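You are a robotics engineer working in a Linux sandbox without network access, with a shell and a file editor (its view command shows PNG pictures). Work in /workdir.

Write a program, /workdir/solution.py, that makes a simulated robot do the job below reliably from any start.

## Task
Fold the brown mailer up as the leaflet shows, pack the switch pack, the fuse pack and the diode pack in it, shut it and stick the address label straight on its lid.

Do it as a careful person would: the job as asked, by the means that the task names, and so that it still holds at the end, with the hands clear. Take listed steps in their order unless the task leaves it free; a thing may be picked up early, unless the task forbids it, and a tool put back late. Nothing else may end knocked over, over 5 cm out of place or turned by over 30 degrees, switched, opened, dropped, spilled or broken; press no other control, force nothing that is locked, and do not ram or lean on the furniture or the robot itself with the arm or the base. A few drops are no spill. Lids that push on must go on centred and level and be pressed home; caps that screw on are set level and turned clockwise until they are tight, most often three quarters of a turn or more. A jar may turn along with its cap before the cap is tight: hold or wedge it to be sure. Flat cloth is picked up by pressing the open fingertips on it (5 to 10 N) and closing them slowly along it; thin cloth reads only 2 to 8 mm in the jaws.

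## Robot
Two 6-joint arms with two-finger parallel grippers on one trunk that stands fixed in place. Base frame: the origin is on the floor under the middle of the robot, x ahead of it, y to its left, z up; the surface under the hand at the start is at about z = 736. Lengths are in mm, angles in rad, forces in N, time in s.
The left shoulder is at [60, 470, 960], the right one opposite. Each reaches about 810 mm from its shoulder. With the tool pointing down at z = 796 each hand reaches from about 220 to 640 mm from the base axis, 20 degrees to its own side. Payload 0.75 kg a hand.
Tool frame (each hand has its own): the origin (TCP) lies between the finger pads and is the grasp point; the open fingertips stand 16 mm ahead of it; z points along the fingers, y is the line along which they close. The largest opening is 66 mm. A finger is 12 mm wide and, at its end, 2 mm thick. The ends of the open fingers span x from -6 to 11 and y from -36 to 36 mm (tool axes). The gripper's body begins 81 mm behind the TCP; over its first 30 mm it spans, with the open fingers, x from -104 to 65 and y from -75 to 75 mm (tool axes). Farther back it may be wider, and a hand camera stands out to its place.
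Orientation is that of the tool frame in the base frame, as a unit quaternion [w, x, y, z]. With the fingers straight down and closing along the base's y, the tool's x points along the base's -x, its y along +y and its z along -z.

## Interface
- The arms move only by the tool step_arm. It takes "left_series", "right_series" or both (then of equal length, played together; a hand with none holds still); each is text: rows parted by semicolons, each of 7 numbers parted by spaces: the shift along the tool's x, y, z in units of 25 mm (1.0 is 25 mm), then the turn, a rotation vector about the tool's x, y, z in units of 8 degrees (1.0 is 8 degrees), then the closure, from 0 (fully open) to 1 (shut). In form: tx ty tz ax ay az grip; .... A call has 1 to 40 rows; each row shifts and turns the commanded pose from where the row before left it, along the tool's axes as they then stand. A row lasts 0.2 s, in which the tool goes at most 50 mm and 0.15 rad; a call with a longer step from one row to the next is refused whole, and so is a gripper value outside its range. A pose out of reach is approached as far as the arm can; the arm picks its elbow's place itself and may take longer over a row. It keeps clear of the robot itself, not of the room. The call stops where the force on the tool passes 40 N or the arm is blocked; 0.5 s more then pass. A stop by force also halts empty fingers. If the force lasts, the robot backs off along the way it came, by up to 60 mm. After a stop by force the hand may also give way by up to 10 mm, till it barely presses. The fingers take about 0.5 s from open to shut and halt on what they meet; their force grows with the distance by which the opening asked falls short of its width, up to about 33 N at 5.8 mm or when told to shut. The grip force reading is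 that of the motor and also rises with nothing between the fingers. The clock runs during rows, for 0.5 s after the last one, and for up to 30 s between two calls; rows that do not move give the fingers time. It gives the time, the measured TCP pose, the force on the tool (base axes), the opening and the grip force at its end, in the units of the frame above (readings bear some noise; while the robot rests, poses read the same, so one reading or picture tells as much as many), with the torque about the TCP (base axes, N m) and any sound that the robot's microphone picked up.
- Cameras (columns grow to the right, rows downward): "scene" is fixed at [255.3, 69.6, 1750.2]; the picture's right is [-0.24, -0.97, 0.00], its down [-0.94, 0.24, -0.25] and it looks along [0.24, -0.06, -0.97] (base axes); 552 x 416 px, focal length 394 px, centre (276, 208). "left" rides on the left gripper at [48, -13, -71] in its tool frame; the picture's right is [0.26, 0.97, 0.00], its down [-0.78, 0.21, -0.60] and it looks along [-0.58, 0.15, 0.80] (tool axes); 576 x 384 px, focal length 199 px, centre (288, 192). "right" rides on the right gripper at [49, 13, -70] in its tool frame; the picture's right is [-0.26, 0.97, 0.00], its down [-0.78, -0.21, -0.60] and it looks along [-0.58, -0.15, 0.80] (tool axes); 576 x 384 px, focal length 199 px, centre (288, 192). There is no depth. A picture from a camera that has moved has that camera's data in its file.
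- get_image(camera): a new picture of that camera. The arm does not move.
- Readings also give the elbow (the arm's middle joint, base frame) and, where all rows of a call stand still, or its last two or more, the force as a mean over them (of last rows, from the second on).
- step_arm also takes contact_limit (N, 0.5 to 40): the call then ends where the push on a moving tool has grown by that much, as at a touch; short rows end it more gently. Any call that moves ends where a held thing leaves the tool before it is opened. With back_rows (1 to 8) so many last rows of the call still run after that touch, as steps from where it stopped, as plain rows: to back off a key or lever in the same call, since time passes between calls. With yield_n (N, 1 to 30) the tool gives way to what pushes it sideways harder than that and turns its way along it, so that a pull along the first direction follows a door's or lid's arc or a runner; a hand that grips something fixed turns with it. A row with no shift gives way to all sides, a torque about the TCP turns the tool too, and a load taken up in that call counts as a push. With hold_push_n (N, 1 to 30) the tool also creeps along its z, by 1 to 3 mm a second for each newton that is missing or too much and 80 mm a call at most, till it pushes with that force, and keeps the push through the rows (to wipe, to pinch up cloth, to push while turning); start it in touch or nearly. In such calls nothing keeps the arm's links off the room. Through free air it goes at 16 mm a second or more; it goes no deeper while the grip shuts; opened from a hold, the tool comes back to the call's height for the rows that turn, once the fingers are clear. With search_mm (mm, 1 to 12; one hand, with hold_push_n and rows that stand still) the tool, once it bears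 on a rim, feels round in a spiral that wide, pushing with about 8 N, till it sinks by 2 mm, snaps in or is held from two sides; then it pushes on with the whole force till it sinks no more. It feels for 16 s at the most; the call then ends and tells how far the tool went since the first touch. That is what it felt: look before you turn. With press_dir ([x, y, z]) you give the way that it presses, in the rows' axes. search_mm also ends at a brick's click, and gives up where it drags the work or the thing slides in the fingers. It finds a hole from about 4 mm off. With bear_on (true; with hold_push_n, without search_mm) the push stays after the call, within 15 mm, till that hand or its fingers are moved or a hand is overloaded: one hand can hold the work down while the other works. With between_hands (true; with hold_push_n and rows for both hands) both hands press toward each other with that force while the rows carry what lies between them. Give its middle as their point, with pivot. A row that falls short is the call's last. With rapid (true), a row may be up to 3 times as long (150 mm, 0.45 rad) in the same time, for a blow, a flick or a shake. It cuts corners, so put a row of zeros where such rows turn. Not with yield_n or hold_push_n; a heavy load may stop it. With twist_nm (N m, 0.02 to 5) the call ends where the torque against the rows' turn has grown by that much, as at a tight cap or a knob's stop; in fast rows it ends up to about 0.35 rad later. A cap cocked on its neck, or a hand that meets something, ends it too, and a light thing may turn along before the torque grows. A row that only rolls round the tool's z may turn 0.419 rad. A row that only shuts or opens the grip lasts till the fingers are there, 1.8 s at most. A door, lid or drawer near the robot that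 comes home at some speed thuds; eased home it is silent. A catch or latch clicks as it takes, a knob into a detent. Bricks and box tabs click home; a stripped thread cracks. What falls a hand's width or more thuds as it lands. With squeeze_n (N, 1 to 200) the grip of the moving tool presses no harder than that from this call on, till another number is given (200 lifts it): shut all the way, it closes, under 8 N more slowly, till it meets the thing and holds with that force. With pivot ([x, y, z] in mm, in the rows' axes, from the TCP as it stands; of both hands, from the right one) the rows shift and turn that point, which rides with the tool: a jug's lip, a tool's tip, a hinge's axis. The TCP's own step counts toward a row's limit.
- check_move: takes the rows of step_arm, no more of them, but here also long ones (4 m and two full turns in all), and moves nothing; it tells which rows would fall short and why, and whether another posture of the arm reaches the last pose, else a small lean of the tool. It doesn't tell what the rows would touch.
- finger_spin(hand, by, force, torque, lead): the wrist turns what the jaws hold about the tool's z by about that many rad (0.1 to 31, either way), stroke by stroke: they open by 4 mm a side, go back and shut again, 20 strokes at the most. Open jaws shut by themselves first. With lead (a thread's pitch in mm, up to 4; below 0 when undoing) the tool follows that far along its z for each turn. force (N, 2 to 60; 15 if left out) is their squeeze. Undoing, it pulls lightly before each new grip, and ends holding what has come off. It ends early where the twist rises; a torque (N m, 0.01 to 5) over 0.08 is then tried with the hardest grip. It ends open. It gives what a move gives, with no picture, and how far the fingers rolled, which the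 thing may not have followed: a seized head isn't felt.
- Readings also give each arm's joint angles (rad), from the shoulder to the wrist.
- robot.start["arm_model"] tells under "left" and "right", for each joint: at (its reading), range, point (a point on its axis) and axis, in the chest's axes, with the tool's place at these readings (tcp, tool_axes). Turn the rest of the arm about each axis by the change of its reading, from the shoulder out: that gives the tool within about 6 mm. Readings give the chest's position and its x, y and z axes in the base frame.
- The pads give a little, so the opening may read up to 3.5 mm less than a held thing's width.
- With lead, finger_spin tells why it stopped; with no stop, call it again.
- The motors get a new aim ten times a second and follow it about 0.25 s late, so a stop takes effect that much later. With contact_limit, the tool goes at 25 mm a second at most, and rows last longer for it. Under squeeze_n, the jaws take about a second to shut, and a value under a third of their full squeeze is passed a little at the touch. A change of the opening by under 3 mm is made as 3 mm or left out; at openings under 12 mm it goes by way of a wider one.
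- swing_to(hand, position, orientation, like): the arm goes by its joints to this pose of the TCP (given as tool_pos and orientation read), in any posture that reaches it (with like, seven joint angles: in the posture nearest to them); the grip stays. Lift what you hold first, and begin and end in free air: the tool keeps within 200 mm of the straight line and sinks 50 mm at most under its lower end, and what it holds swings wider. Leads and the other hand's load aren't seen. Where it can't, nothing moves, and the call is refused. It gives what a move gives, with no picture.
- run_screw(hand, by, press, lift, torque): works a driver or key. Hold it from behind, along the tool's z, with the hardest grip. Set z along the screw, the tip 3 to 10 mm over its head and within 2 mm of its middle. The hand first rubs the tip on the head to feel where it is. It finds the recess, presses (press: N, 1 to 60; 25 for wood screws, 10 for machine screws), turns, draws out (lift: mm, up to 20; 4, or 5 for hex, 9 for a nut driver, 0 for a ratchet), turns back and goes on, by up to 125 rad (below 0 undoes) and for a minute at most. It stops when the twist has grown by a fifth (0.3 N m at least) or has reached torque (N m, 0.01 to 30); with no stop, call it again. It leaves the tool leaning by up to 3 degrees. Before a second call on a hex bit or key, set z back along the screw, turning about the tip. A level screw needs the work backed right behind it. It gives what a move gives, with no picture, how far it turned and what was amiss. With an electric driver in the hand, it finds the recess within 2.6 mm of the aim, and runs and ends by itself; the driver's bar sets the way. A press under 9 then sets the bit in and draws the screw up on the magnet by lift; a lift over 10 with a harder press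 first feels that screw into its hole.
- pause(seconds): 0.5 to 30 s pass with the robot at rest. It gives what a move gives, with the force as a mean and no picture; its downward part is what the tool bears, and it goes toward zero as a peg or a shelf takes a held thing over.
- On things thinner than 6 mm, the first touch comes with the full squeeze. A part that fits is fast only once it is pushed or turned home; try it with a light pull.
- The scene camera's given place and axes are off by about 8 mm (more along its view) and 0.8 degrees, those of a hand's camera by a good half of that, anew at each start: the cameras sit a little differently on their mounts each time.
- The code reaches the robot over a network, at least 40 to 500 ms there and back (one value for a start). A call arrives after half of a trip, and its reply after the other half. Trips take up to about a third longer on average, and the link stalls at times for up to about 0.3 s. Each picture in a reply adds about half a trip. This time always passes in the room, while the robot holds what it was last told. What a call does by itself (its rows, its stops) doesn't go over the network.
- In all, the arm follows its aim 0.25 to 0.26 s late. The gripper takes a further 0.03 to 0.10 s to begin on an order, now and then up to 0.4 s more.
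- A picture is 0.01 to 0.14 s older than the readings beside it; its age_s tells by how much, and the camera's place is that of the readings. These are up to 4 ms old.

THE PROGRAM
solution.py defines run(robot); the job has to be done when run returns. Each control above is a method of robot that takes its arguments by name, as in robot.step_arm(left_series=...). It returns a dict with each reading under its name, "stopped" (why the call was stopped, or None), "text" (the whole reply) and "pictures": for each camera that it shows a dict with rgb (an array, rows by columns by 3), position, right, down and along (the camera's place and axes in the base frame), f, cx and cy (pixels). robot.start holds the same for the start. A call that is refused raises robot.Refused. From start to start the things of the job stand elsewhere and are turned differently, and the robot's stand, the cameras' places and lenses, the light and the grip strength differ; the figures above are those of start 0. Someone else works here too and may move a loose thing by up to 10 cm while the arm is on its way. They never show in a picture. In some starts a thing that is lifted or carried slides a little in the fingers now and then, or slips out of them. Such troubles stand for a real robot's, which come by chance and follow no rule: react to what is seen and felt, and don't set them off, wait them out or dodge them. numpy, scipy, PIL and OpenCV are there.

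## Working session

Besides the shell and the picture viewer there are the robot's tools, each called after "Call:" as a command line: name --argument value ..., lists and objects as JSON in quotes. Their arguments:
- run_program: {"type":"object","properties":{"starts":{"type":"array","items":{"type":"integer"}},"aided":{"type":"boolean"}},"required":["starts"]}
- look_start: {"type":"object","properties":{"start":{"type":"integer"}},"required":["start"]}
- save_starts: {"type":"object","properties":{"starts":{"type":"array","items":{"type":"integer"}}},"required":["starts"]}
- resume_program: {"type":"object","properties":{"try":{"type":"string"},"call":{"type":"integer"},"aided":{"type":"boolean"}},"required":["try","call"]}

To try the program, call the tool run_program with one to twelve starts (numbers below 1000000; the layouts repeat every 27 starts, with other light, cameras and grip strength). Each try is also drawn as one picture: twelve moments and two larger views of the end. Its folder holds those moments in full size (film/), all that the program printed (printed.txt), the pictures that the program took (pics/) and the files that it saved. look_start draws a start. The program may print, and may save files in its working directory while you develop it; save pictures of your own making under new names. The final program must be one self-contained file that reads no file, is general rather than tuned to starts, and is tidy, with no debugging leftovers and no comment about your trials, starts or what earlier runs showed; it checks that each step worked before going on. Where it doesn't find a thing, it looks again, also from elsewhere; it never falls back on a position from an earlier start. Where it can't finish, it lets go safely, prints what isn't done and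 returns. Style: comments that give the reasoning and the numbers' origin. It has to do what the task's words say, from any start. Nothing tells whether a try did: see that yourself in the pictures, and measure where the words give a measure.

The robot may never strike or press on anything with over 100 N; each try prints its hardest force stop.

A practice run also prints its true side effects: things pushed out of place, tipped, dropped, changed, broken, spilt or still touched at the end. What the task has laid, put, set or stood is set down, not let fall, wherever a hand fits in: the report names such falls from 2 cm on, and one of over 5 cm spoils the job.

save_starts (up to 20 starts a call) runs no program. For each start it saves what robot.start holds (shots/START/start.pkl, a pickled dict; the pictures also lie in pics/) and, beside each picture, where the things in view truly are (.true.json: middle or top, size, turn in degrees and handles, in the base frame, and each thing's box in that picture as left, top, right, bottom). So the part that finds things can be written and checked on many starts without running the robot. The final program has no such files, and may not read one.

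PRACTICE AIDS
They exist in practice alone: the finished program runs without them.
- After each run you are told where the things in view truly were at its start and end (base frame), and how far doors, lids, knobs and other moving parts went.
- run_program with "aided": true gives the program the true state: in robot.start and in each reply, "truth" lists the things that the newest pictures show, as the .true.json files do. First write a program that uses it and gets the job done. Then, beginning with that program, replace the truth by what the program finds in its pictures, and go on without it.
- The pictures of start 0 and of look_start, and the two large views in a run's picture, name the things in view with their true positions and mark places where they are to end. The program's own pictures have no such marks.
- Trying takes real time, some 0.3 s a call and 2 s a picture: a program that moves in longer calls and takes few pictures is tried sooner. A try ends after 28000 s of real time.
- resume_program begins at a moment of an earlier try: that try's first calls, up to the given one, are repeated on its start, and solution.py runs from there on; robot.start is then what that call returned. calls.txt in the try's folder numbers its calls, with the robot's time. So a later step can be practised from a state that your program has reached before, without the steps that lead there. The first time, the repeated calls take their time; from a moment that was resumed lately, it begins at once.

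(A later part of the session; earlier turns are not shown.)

```bash
cd /workdir && cat > dev/x_pry.py <<'E'
def trial(b,name,spots,el,force,squeeze,speed,tilt=-2.2,inset=0):
    rig=b.rig; b.look(); st=prying(b.shape,name,spots,24)
    st.ways.cost[:]=np.where(abs(-st.ways.axes[:,2,2]-sind(el))<.01,0,np.inf)
    c,parts=cast_task(b.room,rig.arms,Task([st]),b.mailer.pose)
    if not parts: return
    part,=parts; b.approach(parts); arm=part.arm
    hover,down,*_=b.keys(part); f=part.stroke.ways.finger[part.way]; P=PANELS[name]
    pivot=apply(down.tool,fingertip(-f,OPEN+4)); ax=rotate(b.mailer.pose,hinge_axis(name)); T=lambda a:shift(-inset*rotate(b.mailer.pose,P.outward))@turn(ax,a+2.2,pivot)@down.tool
    rig.move(Path(arm).line(shift(7*Z)@T(tilt),40)); rig.settle(arm,within=1.3); o=[]
    def rec():
        g=arm.reading('gripper_width'); h=tipm(b,arm,-f,g); e=tipm(b,arm,f,g)
        o.append(f"[g{g:.1f} s{arm.reading('grip_force'):.0f} h{(h-P.hinge)@P.outward:.1f} dz{e[2]-h[2]:.1f} a{SPY.angles()[name]:.0f}]"); return g
    try:
        rig.move(Path(arm).line(T(tilt),15).wait(.6,push=-force*Z).wait(gap=50).wait(1.),squeeze_n=squeeze); rec()
        rig.move(Path(arm).line(T(24),speed,fingertip(f,OPEN))); o.append(f"a{SPY.angles()[name]:.0f}")
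        rig.move(Path(arm).line(T(tilt),60,fingertip(f,OPEN)))
    except Setback: o.append('stop')
    rig.move(Path(arm).wait(push=NO_PUSH).by(6*Z,20,gap=OPEN).line(hover.tool),squeeze_n=200)
    log(name[0],el,force,squeeze,speed,*o)
def main(robot):
    b=begin(robot,Handler)
    Bench.look=Bench.look.__closure__[0].cell_contents
    for name,along in(('front wall',(40,)),('tuck',(0,)),('right inner wall',(28,))):
      for el,squeeze,speed in((90,9.5,45),(90,9.5,20),(70,9.5,45),(70,9.5,20),(90,15,45),(70,15,30),(90,6.5,45)):
            try: trial(b,name,spots_on(name,flap_length(name),along),el,18,squeeze,speed)
            except Setback as e: log(e)
E
python3 build.py dev/aid.py dev/x_pry.py
```

```text
(no output)
```

Call:
resume_program --try "028_start5" --call 52 --aided true

```text
start 5: the program crashed; ended at 247 s after 104 calls; force stops 0; side effects: none; picture: runs/036_start5/film.png
truly, at the start (base frame, mm): brown mailer middle [483.0, -221.0, 749.0], turned -131.0 degrees; switch pack middle [357.0, 49.0, 756.0], turned 148.0 degrees; brown mailer inside top [486.0, -223.0, 751.0], turned -131.0 degrees; fuse pack middle [453.0, 124.0, 756.0], turned 171.0 degrees; diode pack middle [320.0, 213.0, 756.0], turned -158.0 degrees; address label middle [577.0, 152.0, 823.0], turned -78.0 degrees; brown mailer right front ear middle [355.0, -245.0, 749.0], turned to -0.0 degrees (shut 90.0, open 0.0); brown mailer front wall middle [421.0, -167.0, 749.0], turned to 0.0 degrees (shut 90.0, open 0.0); brown mailer right outer wall middle [408.0, -308.0, 749.0], turned to -0.0 degrees (shut 90.0, open 0.0); brown mailer right wall top middle [386.0, -334.0, 749.0], turned to -0.0 degrees (shut 90.0, open 0.0); brown mailer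 right inner wall middle [364.0, -360.0, 749.0], turned to -0.0 degrees (shut 90.0, open 0.0); brown mailer left front ear middle [488.0, -90.0, 749.0], turned to -0.0 degrees (shut 90.0, open 0.0); brown mailer right back ear middle [478.0, -352.0, 749.0], turned to 0.0 degrees (shut 90.0, open 0.0); brown mailer back wall middle [546.0, -275.0, 749.0], turned to -0.0 degrees (shut 90.0, open 0.0); brown mailer left outer wall middle [558.0, -133.0, 749.0], turned to -0.0 degrees (shut 90.0, open 0.0); brown mailer left wall top middle [581.0, -107.0, 749.0], turned to -0.0 degrees (shut 90.0, open 0.0)
truly, at the end (base frame, mm): brown mailer middle [480.0, -229.0, 749.0], turned -129.0 degrees; switch pack middle [357.0, 49.0, 756.0], turned 148.0 degrees; brown mailer inside top [483.0, -231.0, 751.0], turned -129.0 degrees; fuse pack middle [453.0, 124.0, 756.0], turned 171.0 degrees; diode pack middle [320.0, 213.0, 756.0], turned -158.0 degrees; address label middle [577.0, 152.0, 823.0], turned -78.0 degrees; brown mailer front wall middle [417.0, -178.0, 759.0], turned to 19.4 degrees (shut 90.0, open 0.0); brown mailer left front ear middle [482.0, -99.0, 759.0], turned to 0.0 degrees (shut 90.0, open 0.0); brown mailer left outer wall middle [552.0, -139.0, 749.0], turned to 0.1 degrees (shut 90.0, open 0.0); brown mailer left wall top middle [574.0, -112.0, 749.0], turned to -0.1 degrees (shut 90.0, open 0.0); brown mailer right front ear middle [353.0, -258.0, 759.0], turned to 0.0 degrees (shut 90.0, open 0.0); brown mailer left inner wall middle [595.0, -86.0, 749.0], turned to -0.0 degrees (shut 90.0, open 0.0); brown mailer back wall middle [544.0, -281.0, 749.0], turned to -0.0 degrees (shut 90.0, open 0.0); brown mailer left back ear middle [607.0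, -200.0, 749.0], turned to 0.0 degrees (shut 90.0, open 0.0); brown mailer right outer wall middle [407.0, -318.0, 749.0], turned to 0.1 degrees (shut 90.0, open 0.0); brown mailer right wall top middle [385.0, -345.0, 749.0], turned to 0.0 degrees (shut 90.0, open 0.0)
truly, parts that move: brown mailer right front ear turns from 90 (shut) to 0 (open) degrees: -0 at the start, -0 to -0 on the way, 0 at the end; brown mailer front wall turns from 90 (shut) to 0 (open) degrees: 0 at the start, 0 to 43.3 on the way, 19.4 at the end; brown mailer right outer wall turns from 90 (shut) to 0 (open) degrees: -0 at the start, -0 to 0.7 on the way, 0.1 at the end; brown mailer right wall top turns from 90 (shut) to 0 (open) degrees: -0 at the start, -0 to -0 on the way, 0 at the end; brown mailer right inner wall turns from 90 (shut) to 0 (open) degrees: -0 at the start, -0 to -0 on the way, -0 at the end; brown mailer left front ear turns from 90 (shut) to 0 (open) degrees: -0 at the start, -0 to -0 on the way, 0 at the end; brown mailer right back ear turns from 90 (shut) to 0 (open) degrees: 0 at the start, 0 to 0 on the way, 0 at the end; brown mailer back wall turns from 90 (shut) to 0 (open) degrees: -0 at the start, -0.4 to -0 on the way, -0 at the end
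test
```

```bash
cd /workdir && ./lg.sh
```

```text
== 036_start5
65 132s f 90 18 9.5 45 [g63.5 s8 h-0.1 dz-2.8 a0] a26
79 154s f 90 18 9.5 20 [g63.1 s9 h-0.2 dz-2.7 a6] a33
94 173s f 70 18 9.5 45 [g61.0 s7 h1.7 dz-2.4 a8] a34
108 192s f 70 18 9.5 20 [g60.9 s9 h2.9 dz-2.4 a10] a35
119 212s f 90 18 15 45 [g59.0 s13 h5.0 dz-2.5 a11] a37
128 225s f 70 18 15 30 [g58.2 s14 h3.1 dz-2.4 a14] a42
142 244s f 90 18 6.5 45 [g57.4 s5 h2.9 dz-2.6 a17] a43
states
```

```bash
cd /workdir && python3 - <<'E'
import sys; sys.path.insert(0,'dev')
from ed import sub
s=open('src/65_handling.py').read()
a=s.index("    def pry(self")
s=s[:a]+'''    def pry(self, parts):
        """The squeeze has to carry the flap's edge by friction, yet not make the other fingertip slip."""
        (part,), rig = parts, self.rig
        _, down, *rocking, _ = self.keys(part)
        rig.move(Path(part.arm).line(shift(7 * Z) @ down.tool, 40))
        rig.settle(part.arm, within=1.2)
        rig.move(Path(part.arm).line(down.tool, 15).wait(0.6, push=down.push * Z).wait(gap=50).wait(0.8, push=down.push)
                 .wait(0.4), squeeze_n=8.5)
        rig.move(self.path(part, [key._replace(gap=50) for key in rocking]))
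        self.lift_off(part.arm, gap=OPEN)
'''
open('src/65_handling.py','w').write(s)
sub('55','''            return Key(shift(pivot) @ turn(hinge_axis(name), angle) @ shift(-pivot) @ flat, OPEN, bent)
''','''            # The push toward the hinge moves part of the squeeze from the standing fingertip to the pad.
            return Key(shift(pivot) @ turn(hinge_axis(name), angle) @ shift(-pivot) @ flat, OPEN, bent,
                       speed=min(15 + angle, 45), push=-20 * Z - 7 * outward)
''')
E
N=3 ./go.sh x_back
```

```text
88 236s step 4 [90, 290]
89 245s engage R@[-62,-104,0] az-60 el40 r270 L@[-138,-40,3] az-150 el54 r270
```

Call:
resume_program --try "028_start4" --call 51 --aided true

```text
start 4: the program crashed; ended at 335 s after 177 calls; force stops 0; side effects: none; picture: runs/037_start4/film.png
truly, at the start (base frame, mm): brown mailer middle [550.0, -93.0, 747.0], turned -41.0 degrees; switch pack middle [308.0, 115.0, 753.0], turned 121.0 degrees; brown mailer inside top [552.0, -90.0, 748.0], turned -41.0 degrees; fuse pack middle [647.0, 206.0, 753.0], turned -130.0 degrees; diode pack middle [406.0, 197.0, 753.0], turned -25.0 degrees; address label middle [521.0, 258.0, 821.0], turned -44.0 degrees; brown mailer left front ear middle [419.0, -88.0, 747.0], turned to -0.0 degrees (shut 90.0, open 0.0); brown mailer left wall top middle [436.0, 5.0, 747.0], turned to -0.0 degrees (shut 90.0, open 0.0); brown mailer left inner wall middle [410.0, 27.0, 747.0], turned to -0.0 degrees (shut 90.0, open 0.0); brown mailer left outer wall middle [462.0, -18.0, 747.0], turned to -0.0 degrees (shut 90.0, open 0.0); brown mailer front wall middle [496.0, -155.0, 747.0], turned to 0.0 degrees (shut 90.0, open 0.0); label feeder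 middle [563.0, 301.0, 783.0], turned -44.0 degrees; brown mailer left back ear middle [525.0, 36.0, 747.0], turned to 0.0 degrees (shut 90.0, open 0.0); brown mailer right front ear middle [574.0, -221.0, 747.0], turned to -0.0 degrees (shut 90.0, open 0.0); brown mailer back wall middle [604.0, -30.0, 747.0], turned to -0.0 degrees (shut 90.0, open 0.0); brown mailer left lid wing middle [584.0, 94.0, 747.0], turned to 0.0 degrees (shut 90.0, open 0.0)
truly, at the end (base frame, mm): brown mailer middle [536.0, 32.0, 747.0], turned -150.0 degrees; switch pack middle [308.0, 115.0, 753.0], turned 121.0 degrees; brown mailer inside top [538.0, 29.0, 748.0], turned -150.0 degrees; fuse pack middle [647.0, 206.0, 753.0], turned -130.0 degrees; diode pack middle [406.0, 197.0, 753.0], turned -25.0 degrees; address label middle [521.0, 258.0, 821.0], turned -44.0 degrees; label feeder middle [563.0, 301.0, 783.0], turned -44.0 degrees; brown mailer right lid wing middle [526.0, -140.0, 811.0], turned to 0.0 degrees (shut 90.0, open 0.0)
truly, parts that move: brown mailer left front ear turns from 90 (shut) to 0 (open) degrees: -0 at the start, -0 to 0.7 on the way, 0.7 at the end; brown mailer left wall top turns from 90 (shut) to 0 (open) degrees: -0 at the start, -0.1 to 0.2 on the way, 0.2 at the end; brown mailer left inner wall turns from 90 (shut) to 0 (open) degrees: -0 at the start, -0 to 0.2 on the way, 0.2 at the end; brown mailer left outer wall turns from 90 (shut) to 0 (open) degrees: -0 at the start, -0.1 to -0 on the way, 0 at the end; brown mailer front wall turns from 90 (shut) to 0 (open) degrees: 0 at the start, 0 to 55.7 on the way, 24.3 at the end; brown mailer left back ear turns from 90 (shut) to 0 (open) degrees: 0 at the start, 0 to 0.2 on the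 way, 0.2 at the end; brown mailer right front ear turns from 90 (shut) to 0 (open) degrees: -0 at the start, -0 to 0.5 on the way, 0.5 at the end; brown mailer back wall turns from 90 (shut) to 0 (open) degrees: -0 at the start, -0.5 to 63.8 on the way, 34.1 at the end
test
```

```bash
cd /workdir && ./lg.sh
```

```text
== 037_start4
51 106s step 0 [40]
55 114s look (552.1,-89.1)/-40.2 M[550,-93,747]/-41/0 
65 125s drag (520.0,-20.0)/-120.0
68 125s look (552.3,-65.0)/-55.3 M[550,-69,747]/-56/0 
81 140s drag (520.0,-20.0)/-120.0
84 140s look (532.6,-38.0)/-69.4 M[531,-41,747]/-70/0 
104 160s drag (520.0,0.0)/-140.0
107 160s look (536.1,-41.7)/-108.9 M[534,-45,747]/-109/0 
130 183s drag (520.0,20.0)/-150.0
133 183s look (519.1,25.5)/-148.9 M[518,22,747]/-149/0 
146 200s drag (500.0,0.0)/-148.9
148 200s look (493.5,-5.8)/-149.8 M[492,-9,747]/-150/0 
151 207s engage R@[55,-114,0] az-0 el70 r180
160 226s look (500.7,-26.3)/-150.0 M[497,-36,772]/-149/6 F5
160 226s step 0 [40]
163 230s look (549.3,41.1)/-142.4 M[521,1,815]/-142/40 F9
166 233s look (548.7,32.8)/-143.4 M[548,30,747]/-144/0 F7
166 233s engage R@[55,-114,0] az-0 el55 r180
175 252s look (552.0,28.7)/-141.3 M[551,25,747]/-142/0 F24
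175 252s step 1 [30]
178 256s engage R@[30,271,0] az-0 el55 r180
187 275s look (545.4,37.7)/-142.6 M[545,35,747]/-143/0 F24 tuck20
187 275s step 2 [84, 298]
201 293s drag (540.0,40.0)/-150.0
204 293s look (535.9,37.5)/-149.6 M[535,34,747]/-150/0 F24 tuck20
208 298s engage R@[30,260,0] az45 el40 r90 L@[20,-15,3] az-60 el68 r225
223 324s look (537.7,35.8)/-149.6 M[536,32,747]/-150/0 F24 B34 tuck21
223 324s step 3 [0, 234]
223 324s SETBACK there is no place on the table where the arms can do this
226 332s step 3 [0, 234]
226 332s SETBACK there is no place on the table where the arms can do this
states 160 175 187 223
```

```bash
cd /workdir/dev; F=-1 python3 tr.py 037_start4 152 161 r; F=-1 python3 tr.py 037_start4 167 173 r;  F=-1 python3 tr.py 037_start4 179 184 r; F=-1 python3 tr.py 037_start4 209 221 | cut -c1-160; cat sheet.py; grep -c get_image ../runs/037_start4/calls.txt; ls ../runs/037_start4/pics | grep png | tail -42 | tr '\n' ' '
```

```text
152 r [ 50.5 -50.9   7.4] is [ 54.3 -48.8   0.3] g65.9 [13  7  7]
153 r [ 50.5 -50.9   7.4] is [ 49.9 -52.3   5.8] g65.9 [-1 -2 -6]
154 r [ 50.5 -50.9   7.4] is [ 52.3 -50.3   4.8] g65.9 [-10  -6  -7]
155 r [ 50.5 -50.9   7.4] is [ 50.5 -51.3   7.6] g65.9 [ 2  2 -5]
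156 r [ 50.5 -53.6   0.5] is [ 48.2 -54.4   0.7] g60.5 [-16 -15  24]
157 r [ 50.5 -54.6  11.4] is [ 51.4 -42.2   4. ] g48.0 [-4 -3 22]
158 r [ 58.4 -22.2  34.6] is [ 59.8 -23.   32. ] g65.9 [-14  -4  -8]
161 r [ 20.5 -50.9  30.4] is [ 18.9 -49.7  32.5] g65.9 [9 7 4]
167 r [ 51.1 -51.    7.4] is [ 52.1 -51.7   1.2] g65.9 [-5 -3  4]
168 r [ 51.1 -51.    7.4] is [ 52.5 -51.5   0.9] g65.9 [-8 -5 -7]
169 r [ 51.1 -51.    7.4] is [ 51.9 -51.3   6.6] g65.9 [-21 -11  -7]
170 r [ 51.1 -51.    7.4] is [ 51.3 -52.1   7.9] g65.9 [ 4  1 -6]
171 r [ 51.1 -53.1   0.5] is [ 49.9 -53.1   1.3] g61.6 [ 0 -8 23]
172 r [ 51.1 -50.2   7.1] is [ 54.  -43.3   5.2] g59.3 [ 1 -4 24]
173 r [ 65.4 -28.8  38.6] is [ 67.6 -28.2  36.8] g65.5 [-14  -2  -8]
179 r [ 26.1 273.3   7.4] is [ 27.8 273.3   3.7] g65.5 [19 -7  5]
180 r [ 26.1 273.3   7.4] is [ 25.3 273.4   5.5] g65.5 [-9  1 -6]
181 r [ 26.1 273.3   7.4] is [ 29.8 273.4   1.8] g65.5 [-18   5  -7]
182 r [ 26.1 273.3   7.4] is [ 25.8 273.9   7.6] g65.5 [ 4 -1 -6]
183 r [ 26.1 272.9   0.4] is [ 25.6 274.8   0.8] g64.7 [-4 11 24]
184 r [ 26.1 251.3   7. ] is [ 29.9 246.3   4.5] g58.1 [-4  5 23]
209 l [ 15.5 -14.    9. ] is [ 15.5 -13.9   7.5] g0.0 [  4 -15   3] r [ 42.1 281.3  34. ] is [ 43.6 280.9  30.2] g65.5 [13 -6  5]
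210 l [ 15.5 -14.    3. ] is [ 15.5 -12.4   3.3] g0.0 [-1  9 22] r [ 42.1 281.3  34. ] is [ 43.6 281.   30.2] g65.5 [14 -5  3]
211 l [ 15.5 -14.    3. ] is [ 15.4 -12.2   3.2] g0.0 [-1 10 22] r [ 26.5 265.6   3.2] is [ 27.9 269.    1.5] g65.5 [22 -5  8]
212 l [ 15.5 -14.    3. ] is [ 15.4 -12.2   3.3] g0.0 [-2  8 22] r [ 26.5 265.6   3.2] is [ 26.9 268.3   1.6] g65.5 [19 -4  6]
213 l [ 15.5 -14.    3. ] is [ 15.5 -12.3   3.3] g0.0 [-1  8 22] r [ 26.5 265.6   3.2] is [ 27.9 263.5   1.6] g65.5 [-18   5  -7]
214 l [ 15.5 -14.    3. ] is [ 15.4 -12.2   3.3] g0.0 [-1  9 21] r [ 26.5 265.6   3.2] is [ 27.3 263.9   1.4] g65.5 [-22   8  -6]
215 l [ 15.5 -14.    3. ] is [ 15.5 -12.3   3.3] g0.0 [-1  9 22] r [ 26.5 265.6   3.2] is [ 25.3 264.3   4.8] g65.5 [ 6 -4 -5]
216 l [ 15.5 -14.    3. ] is [ 15.4 -12.2   3.3] g0.0 [-2  8 22] r [ 26.5 265.6   3.2] is [ 28.2 264.4   1.3] g65.5 [-20   5  -7]
217 l [ 15.5 -14.    3. ] is [ 15.4 -12.2   3.3] g0.0 [-2  9 22] r [ 26.5 265.6   3.2] is [ 25.7 265.2   4.9] g65.5 [ 5 -3 -5]
218 l [ 15.5 -14.    3. ] is [ 15.4 -12.1   3.3] g0.0 [-2  8 22] r [ 42.8 237.4 161.3] is [ 27.6 118.  190.7] g65.5 [2 0 2]
219 l [ 15.5 -14.    3. ] is [ 15.4 -12.1   3.3] g0.0 [-2  9 22] r [ 42.8 237.4 161.3] is [ 44.7 236.3 157.1] g65.5 [-21   4  -2]
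220 l [ 19.3 -18.7  46.8] is [ 20.4 -20.3  41.7] g0.0 [-4 18 -6] r [ 42.8 237.4 161.3] is [ 45.  236.8 157.1] g65.5 [-18   4  -2]
import sys,glob,os
from PIL import Image,ImageDraw
def sheet(files,out='/workdir/v/s.png',cols=3,scale=1.0):
    ims=[Image.open(f).convert('RGB') for f in files]
    w=int(max(i.width for i in ims)*scale);h=int(max(i.height for i in ims)*scale)
    W=Image.new('RGB',(w*cols,h*((len(ims)+cols-1)//cols)))
    for k,(i,f) in enumerate(zip(ims,files)):
        i=i.resize((int(i.width*scale),int(i.height*scale)),Image.LANCZOS); ImageDraw.Draw(i).text((3,3),os.path.basename(f),fill=(255,255,0))
        W.paste(i,(w*(k%cols),h*(k//cols)))
    W.save(out)
if __name__=='__main__':
    sheet(sys.argv[3:],cols=int(sys.argv[1]),scale=float(sys.argv[2]))
106
150_left.png 151_right.png 153_scene.png 154_left.png 155_right.png 157_scene.png 158_left.png 166_scene.png 167_left.png 169_scene.png 170_left.png 172_scene.png 173_right.png 182_scene.png 183_right.png 185_scene.png 186_right.png 188_scene.png 189_right.png 198_scene.png 199_right.png 201_scene.png 202_right.png 211_scene.png 212_right.png 214_scene.png 215_left.png 216_right.png 223_scene.png 224_left.png 225_right.png 227_scene.png 228_left.png 229_right.png 231_scene.png 232_right.png 233_left.png 247_scene.png 248_right.png 249_left.png 252_scene.png 254_scene.png 
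```

```bash
cd /workdir/runs/037_start4/pics; python3 /workdir/dev/sheet.py 3 0.75 173_right.png 183_right.png 186_right.png 182_scene.png 185_scene.png 247_scene.png
```

```text
(no output)
```

View /workdir/v/s.png

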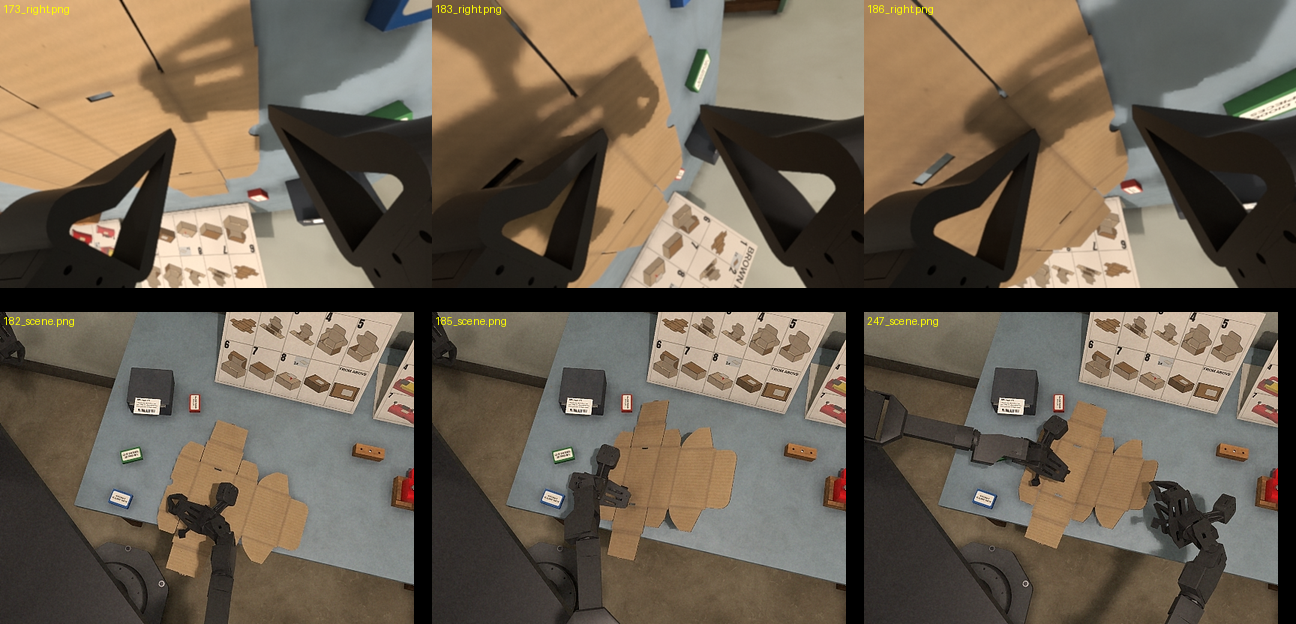

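```bash
cd /workdir/dev; cat > t11.py <<'E'
from tr import *
R=[]
for run in sorted(os.listdir('/workdir/runs')):
    if int(run[:3])<int(sys.argv[1]): continue
    last={}
    for e,A in states(run):
        for n,a in A.items():
            q=a.joints(); p=last.get(n); last[n]=(a.q,q)
            if p is None or e['call']!='step_arm' or e.get('stopped') or a.push.any(): continue
            if tip(a,inverse(e['mailer'][0]))[2]<5: continue
            fr=link_frames(a.shoulder,q); ax=np.array([rotate(f,x) for f,x in zip(fr,JOINT_AXES)]); pv=np.array(fr)[:6,:3,3]
            load=sum(dot(ax,np.cross(apply(fr[l],pl*Z)-pv,-w*Z))*(np.arange(6)<=l)/1000 for l,pl,w in WEIGHTS)
            lag=(backward(a.shoulder,a.sent)+a.zero-q)*1000
            R.append((int(run.split('start')[1]),n=='left',load,lag,(q-p[1])*1000))
st=np.array([r[0] for r in R]); L=np.array([r[1] for r in R]); load,lag,mv=(np.array([r[k] for r in R]) for k in(2,3,4))
print(len(R))
for j in(1,2):
    print('joint',j)
    for lo,hi in zip(*[np.percentile(load[:,j],p) for p in([0,25,50,75],[25,50,75,100])]):
        o=[]
        for a,b in((-9999,-60),(-60,-3),(3,60),(60,9999)):
            m=(load[:,j]>=lo)&(load[:,j]<=hi)&(mv[:,j]>a)&(mv[:,j]<=b)
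            o.append(f'{np.median(lag[m,j]):6.1f}+-{lag[m,j].std():4.1f}({m.sum():3d})' if m.any() else ' '*17)
        l=(lo+hi)/2; print(f'{l:5.1f}',*o,'model',((np.array([-1,1])*(FRICTION[j]+LOAD_FRICTION*abs(l))-SAG*l)*1000).round(1))
    for s in np.unique(st):
        for l in(0,1):
            m=(st==s)&(L==l); print(s,l,[round(np.median((lag[:,j]/load[:,j])[m&(sg*mv[:,j]>3)]),2) for sg in(-1,1)],end=' | ')
    print()
E
python3 t11.py 28 2>/dev/null
```

```text
1436
joint 1
  3.3  -21.0+- 4.2(  6)                                                       model [-14.8   1.7]
  5.2  -31.6+- 9.7( 26)  -23.4+- 0.0(  1)   -2.5+- 0.0(  2)   -2.9+- 2.0(  4) model [-22.2   1.5]
  8.0  -45.0+-13.9( 66)  -47.3+- 6.0( 75)   -5.7+- 7.7( 56)   -6.6+- 3.4( 32) model [-33.2   1.2]
  9.7  -49.4+- 7.5( 52)  -50.1+- 7.4( 55)   -8.3+- 8.6( 23)   -6.6+- 8.9( 74) model [-39.9   1. ]
4 0 [np.float64(-5.36), np.float64(-0.59)] | 4 1 [np.float64(-5.44), np.float64(-1.16)] | 5 0 [np.float64(-6.17), np.float64(-0.77)] | 5 1 [np.float64(-4.94), np.float64(-0.4)] | 8 0 [np.float64(-5.51), np.float64(-0.66)] | 8 1 [np.float64(-5.07), np.float64(-0.48)] | 
joint 2
  2.8  -12.6+- 5.6( 36)  -11.4+- 5.0( 95)    2.9+- 5.2( 71)    1.7+-21.3( 48) model [-12.9   1.7]
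  3.6  -14.0+-15.7( 36)  -12.8+- 8.1( 66)   -0.7+- 8.3( 58)    0.2+- 9.5( 32) model [-16.2   1.6]
  3.9                                                         -0.1+- 2.8(  3) model [-17.1   1.6]
  4.1  -14.5+- 8.4( 41)  -14.2+- 7.5( 24)   -4.2+-10.0( 15)   -2.6+- 9.6( 32) model [-18.1   1.6]
4 0 [np.float64(-3.87), np.float64(-0.38)] | 4 1 [np.float64(-1.62), np.float64(0.69)] | 5 0 [np.float64(-3.87), np.float64(0.8)] | 5 1 [np.float64(-5.37), np.float64(-1.03)] | 8 0 [np.float64(-3.11), np.float64(1.51)] | 8 1 [np.float64(-5.29), np.float64(-1.25)] | 
```

```bash
cd /workdir && python3 - <<'E'
import sys; sys.path.insert(0,'dev')
from ed import sub
sub('35','''SAG, FRICTION, LOAD_FRICTION = 0.002, np.array([2.5, 2, 2, 2.5, 4.5, 2.5]) / 1000, 0.0019  # rad/(N m), rad, rad/(N m)
''','''SAG = np.array([2, 3, 2, 2, 2, 2]) / 1000  # rad per N m
FRICTION = np.array([2.5, 2, 2, 2.5, 4.5, 2.5]) / 1000  # rad
LOAD_FRICTION = np.array([1.9, 2.1, 1.4, 1.9, 1.9, 1.9]) / 1000  # rad per N m
''')
sub('35','''        self.gap = min(self.reading('gripper_width'), OPEN)
''','''        self.gap = min(self.reading('gripper_width'), OPEN)
        self.habits = np.zeros((2, 6))  # this arm's own extra sag and friction, as shares of the usual friction
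''')
sub('35','''        lead = (self.sense * (FRICTION + LOAD_FRICTION * abs(load)) - SAG * load + self.trim
                + torques(6, TIP, row.push) / STIFFNESS)
        return forward(self.shoulder, np.clip(row.q - self.zero + lead, MOTOR_LOW, MOTOR_HIGH))
''','''        self.friction = FRICTION + LOAD_FRICTION * abs(load)
        lead = (self.friction * (self.habits[0] + self.sense * (1 + self.habits[1])) - SAG * load + self.trim
                + torques(6, TIP, row.push) / STIFFNESS)
        return forward(self.shoulder, np.clip(row.q - self.zero + lead, MOTOR_LOW, MOTOR_HIGH))

    def learn(self):
        """After a long move through free air: adapt to how far it missed."""
        miss = np.clip((self.q - self.joints()) / self.friction, -1, 1)
        self.habits += 0.1 * np.array([miss, miss * self.sense])
''')
sub('60',"arm.trim = arm.trim / 3  # most of it belonged to the old posture","arm.trim = np.zeros(6)  # it belonged to the old posture")
sub('60','''                    self.rig.move(*together)
                return
''','''                    self.rig.move(*together)
                for path in paths:
                    if len(path.rows) > 4:
                        path.arm.learn()
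                return
''')
s=open('src/55_strokes.py').read()
a=s.index("def prying("); b=s.index("def sweeping(")
s=s[:a]+'''def prying(shape, name, along, goal=45.0):
    """Raise a flap that lies flat, at one of these places along its cut edge.

    No finger gets under 3 mm card on a table.  But the open hand spans a flap: one fingertip
    stands on it near the hinge, the other pad grips the cut edge, and the hand rocks over.
    The first keeps 7 mm from the crease, in which it would get wedged."""
    panel, gap = PANELS[name], flap_length(name) + 2.5 - 7

    def keys_for(shape, ways):
        # Tilted by 2.5 degrees, the outer fingertip just clears the table.
        flat = touching(turn(hinge_axis(name), -2.5) @ ways.axes, -ways.finger, gap, ways.spot, -Z)
        # The push toward the hinge moves part of the squeeze from the standing fingertip to the pad.
        keys = [Key(bent.frame[name] @ flat, gap, bent, speed=min(15 + bent.angles[name], 45), push=-18 * Z - 6 * panel.outward)
                for bent in (shape.bent({name: angle}) for angle in np.linspace(0, goal, 5))]
        return [backed_off(keys[0], 0, 30), *keys, backed_off(keys[-1], 15, 20)._replace(gap=OPEN)]

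    ways = all_ways(spots_on(name, 7, along, CARD), [heading(panel.outward) + 90], (55, 70, 90, 110, 125), (0, 180))
    ways = ways._replace(finger=np.rint(ways.axes[:, :3, 1] @ panel.outward), cost=10 * (1 + ways.axes[:, 2, 2]))
    return Stroke(shape, ways, keys_for, fingers=BOTH)


'''+s[b:]
open('src/55_strokes.py','w').write(s)
sub('65',".wait(gap=50).wait(0.8, push=down.push)\n                 .wait(0.4)",".wait(gap=down.gap - 14)\n                 .wait(0.8, push=down.push).wait(0.4)")
sub('65',"key._replace(gap=50)","key._replace(gap=part.arm.gap)")
sub('70',"prying(shape, 'tuck', spots_on('tuck', flap_length('tuck'), (-30, 0, 30)), 42)","prying(shape, 'tuck', (-30, 0, 30))")
sub('70',"prying(shape, 'front wall', spots_on('front wall', flap_length('front wall'), (-55, -25, 25, 55)))","prying(shape, 'front wall', (-55, -25, 25, 55))")
sub('30',"TIP_Z, TIP_X, TIP_THICKNESS = 15.5, (-1.0, 8.5), 2.0","TIP_Z, TIP_X = 15.5, (-1.0, 8.5)")
sub('dev/hooks.py',"a.__dict__.update(d)","a.habits=np.zeros((2,6)); a.__dict__.update(d)")
E
python3 build.py; cd dev; python3 - <<'E'
from util import *
for e in entries('037_start4'):
    if e['n'] in(217,218,219,223): print(e['n'],{k:v for k,v in e['true'][1].items() if abs(v)>1})
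E
```

```text
217 {'front wall': 24.3, 'tuck': 19.6}
218 {'front wall': 24.3, 'back wall': 63.8, 'lid': 5.8, 'tuck': 24.2}
219 {'front wall': 24.3, 'back wall': 34.4, 'tuck': 21.0}
223 {'front wall': 24.3, 'back wall': 34.1, 'tuck': 21.0}
```

```bash
cd /workdir && cat >> dev/aid.py <<'E'
def fine(name,rows=8):
    """log the true angles every few rows of this method"""
    f=getattr(Handler,name)
    def g(b,*a,**k):
        global CALL_ROWS
        CALL_ROWS=rows; take=Rig.take; seen=[SPY.angles()]; o=[]
        def t(s,r):
            take(s,r); A=SPY.angles(); d={n:v for n,v in A.items() if abs(v-seen[0].get(n,0))>2.5}
            if d: seen[0].update(d); m=SPY.truth['brown mailer']; o.append(' '.join(f'{SHORT[k]}{v:.0f}' for k,v in d.items())+(f" T{m['tilt']:.0f}" if m['tilt']>1.5 else ''))
        Rig.take=t
        try: return f(b,*a,**k)
        finally:
            CALL_ROWS=40; Rig.take=take
            if o: log(name,'|'.join(o))
    setattr(Handler,name,g)
E
python3 - <<'E'
import sys; sys.path.insert(0,'dev')
from ed import sub
sub('70',"spots_on('lid', (15, 35), (-58, 58))","spots_on('lid', (15, 35, 60), (-58, 58))")
sub('70',"goal = {'back wall': 76, 'lid': 25}","goal = {'back wall': 90, 'lid': 12}")
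sub('dev/x_back.py',"def main(robot):\n","def main(robot):\n    fine('perform',6)\n")
E
./go.sh x_back 037_start4/state_187
```

```text
187 275s step 2 [84, 200]
192 286s drag (540.0,40.0)/-150.0
193 290s engage R@[30,260,0] az45 el40 r90 L@[20,-15,3] az-60 el68 r270
198 310s step 3 [186, 218]
199 316s engage R@[58,130,0] az60 el15 r180 L@[138,-10,3] az-30 el43 r180
204 345s step 4 [110, 293]
205 354s engage L@[62,-104,0] az-105 el40 r270 R@[138,-15,3] az-30 el43 r180
```

Call:
resume_program --try "037_start4" --call 187 --aided true

```text
start 4: the program crashed; ended at 727 s after 437 calls; force stops 0; side effects: none; picture: runs/038_start4/film.png
truly, at the start (base frame, mm): brown mailer middle [550.0, -93.0, 747.0], turned -41.0 degrees; switch pack middle [308.0, 115.0, 753.0], turned 121.0 degrees; brown mailer inside top [552.0, -90.0, 748.0], turned -41.0 degrees; fuse pack middle [647.0, 206.0, 753.0], turned -130.0 degrees; diode pack middle [406.0, 197.0, 753.0], turned -25.0 degrees; address label middle [521.0, 258.0, 821.0], turned -44.0 degrees; brown mailer left front ear middle [419.0, -88.0, 747.0], turned to -0.0 degrees (shut 90.0, open 0.0); brown mailer left wall top middle [436.0, 5.0, 747.0], turned to -0.0 degrees (shut 90.0, open 0.0); brown mailer left inner wall middle [410.0, 27.0, 747.0], turned to -0.0 degrees (shut 90.0, open 0.0); brown mailer left outer wall middle [462.0, -18.0, 747.0], turned to -0.0 degrees (shut 90.0, open 0.0); brown mailer front wall middle [496.0, -155.0, 747.0], turned to 0.0 degrees (shut 90.0, open 0.0); label feeder middle [563.0, 301.0, 783.0], turned -44.0 degrees; brown mailer left back ear middle [525.0, 36.0, 747.0], turned to 0.0 degrees (shut 90.0, open 0.0); brown mailer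 right front ear middle [574.0, -221.0, 747.0], turned to -0.0 degrees (shut 90.0, open 0.0); brown mailer back wall middle [604.0, -30.0, 747.0], turned to -0.0 degrees (shut 90.0, open 0.0); brown mailer left lid wing middle [584.0, 94.0, 747.0], turned to 0.0 degrees (shut 90.0, open 0.0)
truly, at the end (base frame, mm): brown mailer middle [523.0, -4.0, 747.0], turned -155.0 degrees; switch pack middle [298.0, 129.0, 753.0], turned 123.0 degrees; brown mailer inside top [525.0, -7.0, 748.0], turned -155.0 degrees; fuse pack middle [647.0, 206.0, 753.0], turned -130.0 degrees; diode pack middle [406.0, 197.0, 753.0], turned -25.0 degrees; address label middle [521.0, 258.0, 821.0], turned -44.0 degrees; label feeder middle [563.0, 301.0, 783.0], turned -44.0 degrees; brown mailer right lid wing middle [501.0, -179.0, 805.0], turned to -0.0 degrees (shut 90.0, open 0.0); brown mailer tuck flap middle [612.0, -193.0, 852.0], turned to 20.4 degrees (shut 90.0, open 0.0)
truly, parts that move: brown mailer left front ear turns from 90 (shut) to 0 (open) degrees: -0 at the start, -0 to 0.7 on the way, 0.7 at the end; brown mailer left wall top turns from 90 (shut) to 0 (open) degrees: -0 at the start, -0.1 to 0.2 on the way, 0.2 at the end; brown mailer left inner wall turns from 90 (shut) to 0 (open) degrees: -0 at the start, -0 to 0.2 on the way, 0.2 at the end; brown mailer left outer wall turns from 90 (shut) to 0 (open) degrees: -0 at the start, -0.1 to -0 on the way, 0 at the end; brown mailer front wall turns from 90 (shut) to 0 (open) degrees: 0 at the start, 0 to 55.7 on the way, 23.2 at the end; brown mailer left back ear turns from 90 (shut) to 0 (open) degrees: 0 at the start, 0 to 0.2 on the way, 0.1 at the end; brown mailer right front ear turns from 90 (shut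) to 0 (open) degrees: -0 at the start, -0 to 4.9 on the way, 1.3 at the end; brown mailer back wall turns from 90 (shut) to 0 (open) degrees: -0 at the start, -0.5 to 81.1 on the way, 31.3 at the end
test
```

```bash
cd /workdir && W=300 ./lg.sh
```

```text
== 038_start4
363 456s drag (580.0,0.0)/-152.0
365 456s look (568.7,-5.5)/-152.1 M[567,-8,747]/-153/0 F24 B31 tuck21
374 465s drag (580.0,0.0)/-152.1
376 465s look (588.5,5.5)/-152.8 M[587,2,747]/-153/0 F24 B31 tuck21
385 475s drag (580.0,0.0)/-152.8
387 475s look (568.2,-6.6)/-152.7 M[566,-10,747]/-153/0 F24 B31 tuck21
396 485s drag (580.0,0.0)/-152.7
398 485s look (588.8,5.6)/-153.3 M[587,2,747]/-154/0 F24 B31 tuck21
398 485s SETBACK the mailer does not get to where it can be worked on
400 490s step 3 [6, 234]
413 509s drag (520.0,20.0)/-153.4
415 509s look (519.5,9.2)/-158.1 M[518,6,747]/-159/0 F24 B31 tuck21
425 522s drag (540.0,-20.0)/-158.1
427 522s look (539.8,-15.3)/-154.3 M[538,-18,747]/-155/0 F24 B31 tuck21
443 543s drag (460.0,80.0)/-154.3
445 543s look (464.2,45.7)/-165.3 M[465,57,748]/-166/1 F24 B32 tuck21
461 564s drag (540.0,-20.0)/-165.3
463 564s look (525.2,-1.4)/-153.7 M[523,-4,747]/-154/0 F24 B31 tuck21
478 579s drag (460.0,80.0)/-153.7
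480 579s look (466.5,57.8)/-165.4 M[465,56,747]/-166/0 F24 B32 tuck21 RFe2
495 594s drag (540.0,-20.0)/-165.4
497 594s look (522.6,-4.2)/-154.6 M[521,-6,747]/-155/0 F24 B31 tuck21
513 610s drag (460.0,80.0)/-154.6
515 610s look (467.5,58.3)/-166.6 M[466,56,747]/-167/0 F23 B32 tuck21 RFe2
530 625s drag (540.0,-20.0)/-166.6
532 625s look (524.6,-3.6)/-156.1 M[523,-6,747]/-157/0 F23 B31 tuck21
541 636s drag (540.0,-20.0)/-156.1
543 636s look (539.3,-15.1)/-153.9 M[538,-18,747]/-155/0 F23 B31 tuck21
558 654s drag (460.0,80.0)/-153.9
560 654s look (466.3,52.5)/-166.3 M[464,53,747]/-167/0 F23 B32 tuck21
575 672s drag (540.0,-20.0)/-166.3
577 672s look (525.8,-5.9)/-156.9 M[524,-9,747]/-157/0 F23 B31 tuck21
586 683s drag (540.0,-20.0)/-156.9
588 683s look (539.8,-16.3)/-154.3 M[538,-19,747]/-155/0 F23 B31 tuck21
603 702s drag (460.0,80.0)/-154.3
605 702s look (465.8,59.9)/-165.3 M[464,57,747]/-166/0 F23 B32 tuck21
620 721s drag (540.0,-20.0)/-165.3
622 721s look (524.5,-1.2)/-154.0 M[523,-4,747]/-155/0 F23 B31 tuck21
622 721s SETBACK the mailer does not get to where it can be worked on
624 727s look (525.4,-3.8)/-154.1 M[523,-4,747]/-155/0 F23 B31 tuck20
states 227
```

```bash
cd /workdir && head -9 runs/038_start4/log.txt | cut -c1-400; cd dev; F=-1 python3 tr.py 038_start4 208 224 r
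```

```text
187 275s step 2 [84, 200]
191 283s look (545.3,38.2)/-142.7 M[545,35,747]/-143/0 F24 tuck20
198 290s drag (540.0,40.0)/-150.0
201 290s look (537.3,37.8)/-150.0 M[536,34,747]/-150/0 F24 tuck20
205 296s engage R@[30,260,0] az45 el40 r90 L@[20,-15,3] az-60 el68 r270
224 325s perform B9 lid7|B22 lid12 tuck25|B42|B61 tuck28|B81|lid8|B64 lid5 tuck24|B49|B37 lid1 tuck21
227 325s look (539.1,36.3)/-150.1 M[538,33,747]/-151/0 F24 B36 tuck21
227 325s SAVED 
227 325s step 3 [38, 234]
208 r [ 26.5 265.6   3.2] is [ 28.1 268.1   1.7] g65.5 [20 -4  7]
209 r [ 26.5 265.6   3.2] is [ 28.1 268.1   1.6] g65.5 [19 -6  7]
210 r [ 26.5 265.6   3.2] is [ 26.2 267.2   1.8] g65.5 [20 -5  5]
211 r [ 26.5 265.6   3.2] is [ 24.5 264.4   6.8] g65.5 [-10   3  -7]
212 r [ 26.5 265.6   3.2] is [ 25.5 264.9   3.8] g65.5 [ 4 -1  4]
213 r [ 42.9 233.4 167.1] is [ 27.  251.7  60.6] g65.9 [-21   6  -7]
214 r [ 42.9 233.4 167.1] is [ 27.3 221.6 120. ] g65.9 [-22   5  -6]
215 r [ 42.9 233.4 167.1] is [ 26.6 171.4 169.5] g65.9 [-22   5   0]
216 r [ 42.8 233.3 167.2] is [ 25.5 106.8 198.7] g65.5 [ 1  1 -5]
217 r [ 42.8 233.3 167.2] is [ 25.5  36.8 204.3] g65.5 [19  4 -1]
218 r [ 42.8 233.3 167.2] is [ 26.7  53.8 206.1] g65.5 [-24  -3   1]
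219 r [ 42.8 233.3 167.2] is [ 26.5 116.2 195.3] g65.5 [-1  0  3]
220 r [ 42.8 233.3 167.2] is [ 27.3 171.6 167.2] g65.5 [-4  1  6]
221 r [ 42.8 233.3 167.2] is [ 35.8 225.3 149.4] g65.5 [-21   4  -2]
222 r [ 42.8 233.3 167.2] is [ 43.4 232.9 166.2] g65.5 [-21   4  -1]
223 r [ 42.8 233.3 167.2] is [ 43.5 232.8 166.1] g65.5 [-20   4  -2]
224 r [ 42.8 233.3 167.2] is [ 43.5 232.8 166.1] g65.5 [-21   5  -2]
```

```bash
cd /workdir; cat tru.py dev/t6.py dev/t9.py; ls shots | tr '\n' ' '; ls shots/3 shots/3/pics; python3 -c "
from tru import truth
t=truth(3); print(t['address label'],t['fuse pack'],[k for k in t if 'mailer' not in k])"
```

```text
import json,pickle,numpy as np
def truth(s):
    T={}
    for c in ['scene','right','left']:
        for t in json.load(open(f'shots/{s}/pics/000_{c}.true.json'))['things']:
            T[t['name']]=t
    return T
if __name__=='__main__':
    names={}
    for s in range(27):
        T=truth(s); st=pickle.load(open(f'shots/{s}/start.pkl','rb'))
        f=lambda n: (f"{T[n]['centre'][0]:.0f},{T[n]['centre'][1]:.0f},{T[n]['centre'][2]:.0f}/{T[n]['yaw']:.0f}" if n in T else '-')
        print(s,f('brown mailer'),T['brown mailer']['size'],'|',f('switch pack'),f('fuse pack'),f('diode pack'),'|',f('address label'),st['pictures']['scene']['position'].round(),st['pictures']['scene']['f'])
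        m=T['brown mailer']; a=np.radians(m['yaw']); R=np.array([[np.cos(a),np.sin(a),0],[-np.sin(a),np.cos(a),0],[0,0,1]]); c=np.array(m['centre'])
        for n,t in T.items():
            if 'pivot' in t:
                names.setdefault(n,[]).append(np.r_[R@(t['centre']-c),R@(t['pivot']-c),R@t['axis'],R@(t['handles'][0]-c) if 'handles' in t else [0,0,0],t['shut_open'],t['now']])
            else: names.setdefault(n,[]).append(np.r_[t['size']])
    np.set_printoptions(suppress=True,linewidth=200)
    for n,v in names.items(): print(n,len(v),np.mean(v,0).round(1),np.std(v,0).max().round(1))
from util import *
import gzip
def offline(f,cls=None):
    st=pickle.load(gzip.open(f'/workdir/runs/{f}.gz'))
    cls=cls or Handler
    b=cls.__new__(cls); b.rig=Rig.__new__(Rig); b.rig.arms=[Arm.__new__(Arm) for _ in range(2)]; b.rig.left,b.rig.right=b.rig.arms
    for a,d in zip(b.rig.arms,st['arms']): a.__dict__.update(d)
    b.rig.__dict__.update(st['rig']); b.mailer=Mailer(st['pose'],st['angles']); b.room=Room.__new__(Room); b.room.__dict__.update(st['room']); b.__dict__.update(st['rest'])
    return b
def ps(p): return f'({p[0,3]:.0f},{p[1,3]:.0f})/{yaw_of(p):.0f}'
if __name__=='__main__':
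    b=offline('024_start1/state_52'); s=b.shape; T=time.time
    t=T(); t1=[prying(s,'tuck',(-30,0,30)),pressing(s,[(x,y,3) for x in(-45,45) for y in (0,85,140)])]; print(T()-t,[len(k.ways.cost) for k in t1])
    s=s.bent({'tuck':17}); goal={'back wall':65,'lid':38,'tuck':20}
    t=T(); t2=[sweeping(s,'tuck',scooping('tuck',spots_on('tuck',45,(-30,0,30)),range(-45,46,15),(32,42)),goal,OPEN,lead=10,rubbing=('tuck',),back_to=.3),pressing(s,[(x,y,3) for x in(-138,-70,0,70,138) for y in (-35,)],[s.bent(goal)])]; print(T()-t,[len(k.ways.cost) for k in t2])
    t=T(); print(cast_task(b.room,b.rig.arms,t1,b.mailer.pose)[0],T()-t)
    t=T(); S=Stations(b.room,b.mailer); print(T()-t,np.isfinite(S.effort).sum(),b.room.crowding(b.mailer,b.mailer.pose[None]))
    t=T(); tr=S.best_for(b.rig.arms,[t1,t2],b.random); print(T()-t,[ps(p) for p in tr],[cast_task(b.room,b.rig.arms,k,tr[-1])[0] for k in(t1,t2)])
    t=T(); parts,c=b.hold_for(tr); print(T()-t,c,[p.stroke.ways.spot[p.way] for p in parts])
from t6 import *
def desc(st):
    w=st.ways; z=-w.axes[:,:3,2]; az=heading(z).round(); el=np.degrees(np.arcsin(z[:,2])).round()
    from collections import Counter
    c=lambda v:dict(sorted(Counter(np.round(v,1).tolist()).items()))
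    return f'{len(az)} x{c(w.spot[:,0])} y{c(w.spot[:,1])} az{c(az)} el{c(el)} fol{c(w.follow)} mincost {w.cost.min(initial=9):.1f}'.replace('.0:',':').replace(', ',' ')
if __name__=='__main__':
  for B_,L_ in((25,8),(35,18),(50,25)):
    s=Mailer().bent({'back wall':B_,'lid':L_,'tuck':25})
    for goal in (115,160):
      t=time.time(); st=sweeping(s,'lid',all_ways(spots_on('lid',(15,40,65,90),(0,60)),range(-30,211,15),(10,20,30,42),(90,135,180,225,270),(1,),(0,.3,.6)),{'back wall':goal},0,back_to=.5)
      print(B_,goal,desc(st),round(time.time()-t,1))
0 1 10 11 12 13 14 15 16 17 18 19 2 20 21 22 23 24 25 26 27 3 31 34 4 5 54 58 6 7 8 9 shots/3:
pics
start.pkl

shots/3/pics:
000_left.json
000_left.png
000_left.true.json
000_right.json
000_right.png
000_right.true.json
000_scene.json
000_scene.png
000_scene.true.json
{'name': 'address label', 'centre': [493.0, 155.0, 811.0], 'size': [70.0, 46.0, 0.0], 'yaw': -92.0, 'tilt': 0, 'foot_top_z': [810.0, 811.0], 'box': [84, 42, 166, 112]} {'name': 'fuse pack', 'centre': [308.0, 144.0, 743.0], 'size': [52.0, 32.0, 16.0], 'yaw': -93.0, 'tilt': 0, 'foot_top_z': [735.0, 751.0]} ['switch pack', 'fuse pack', 'diode pack', 'address label', 'label feeder']
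```

```bash
cd /workdir; cat > dev/mkrooms.py <<'E'
"""mock states for all layouts, from the start pictures with the arms painted out"""
from t6 import *
os.chdir('/workdir'); ims=[]
for s in range(27):
    st=pickle.load(gzip.open('runs/028_start4/state_51.gz')); b=offline('028_start4/state_51')
    T=truth(s); start=pickle.load(open(f'shots/{s}/start.pkl','rb')); p=start['pictures']['scene']; tc=table_colour(p)
    m=T['brown mailer']; z=m['centre'][2]-1.5; b.rig.table_z=z; b.mailer=Mailer(lying(*m['centre'][:2],z,m['yaw']))
    v=View(p,camera_pose(p),tc); b.locate_camera(v,40); v.pose=b.mailer.pose@v.pose
    mask=np.zeros(v.grey.shape,np.uint8)
    for n in SHOULDER:
        a=Arm(n,start); fr=link_frames(a.shoulder,a.q)
        for x in np.vstack([a.balls(a.q,OPEN),moved_balls(fr[1],FOREARM_BALLS)]):
            cv2.circle(mask,tuple(int(c) for c in v.project(x[:3])),int((x[3]+25)*v.focal/norm(x[:3]-v.eye)),1,-1)
    bare=morph((cv2.GaussianBlur(abs(v.warmth),(0,0),1)<.085)&v.table&(v.grey>.5)&(mask==0),cv2.MORPH_OPEN,4)
    hull=cv2.fillConvexPoly(np.zeros_like(mask),cv2.convexHull(np.argwhere(bare)[:,::-1].astype(np.int32).copy()),1)
    rgb=np.array(p['rgb']); rgb[(mask&hull)>0]=tc; v=View({**p,'rgb':rgb},v.pose,tc)
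    v0=View(p,v.pose,tc); b.survey(v0)
    for n in PACKS:
        if n in T: b.packs[n]=lying(*T[n]['centre'][:2],z+16,T[n]['yaw'])
        else: print(s,'no',n); b.packs.pop(n)
    if 'address label' in T: l=T['address label']; b.label=lying(*l['centre'][:2],z+LABEL_HEIGHT,l['yaw'])
    else: print(s,'no label')
    r=Room(v,b.mailer,b.packs,b.label)
    st.update(pose=b.mailer.pose,angles=b.mailer.angles,room=r.__dict__,truth={}); st['rest'].update(packs=b.packs,label=b.label); st['rig'].update(table_z=z,scene_pose=v.pose)
    os.makedirs('mock',exist_ok=True); pickle.dump(st,gzip.open(f'mock/{s}.gz','wb',1))
    im=np.full(r.off_table.shape+(3,),40,np.uint8); im[r.off_table==0]=150
    for n in NAMES: im[r.polygon(b.mailer.corners(n))]=(200,150,90)
    for n,c in(('things',(255,255,0)),('large things',(255,128,0)),('leaflets',(255,255,255)),('feeder',(0,0,0)),('packs',(255,0,0))): im[r.layers[n][0]==0]=c
    im[:,275]=(0,0,255); im[150]=(0,0,255)
    im=im[85:275,110:400][::-1,::-1]; im=cv2.resize(im,None,fx=.7,fy=.7,interpolation=cv2.INTER_AREA); cv2.putText(im,str(s),(2,128),0,.5,(0,255,0)); ims.append(im)
grid(ims,6)
E
cd dev; python3 mkrooms.py
```

```text
(no output)
```

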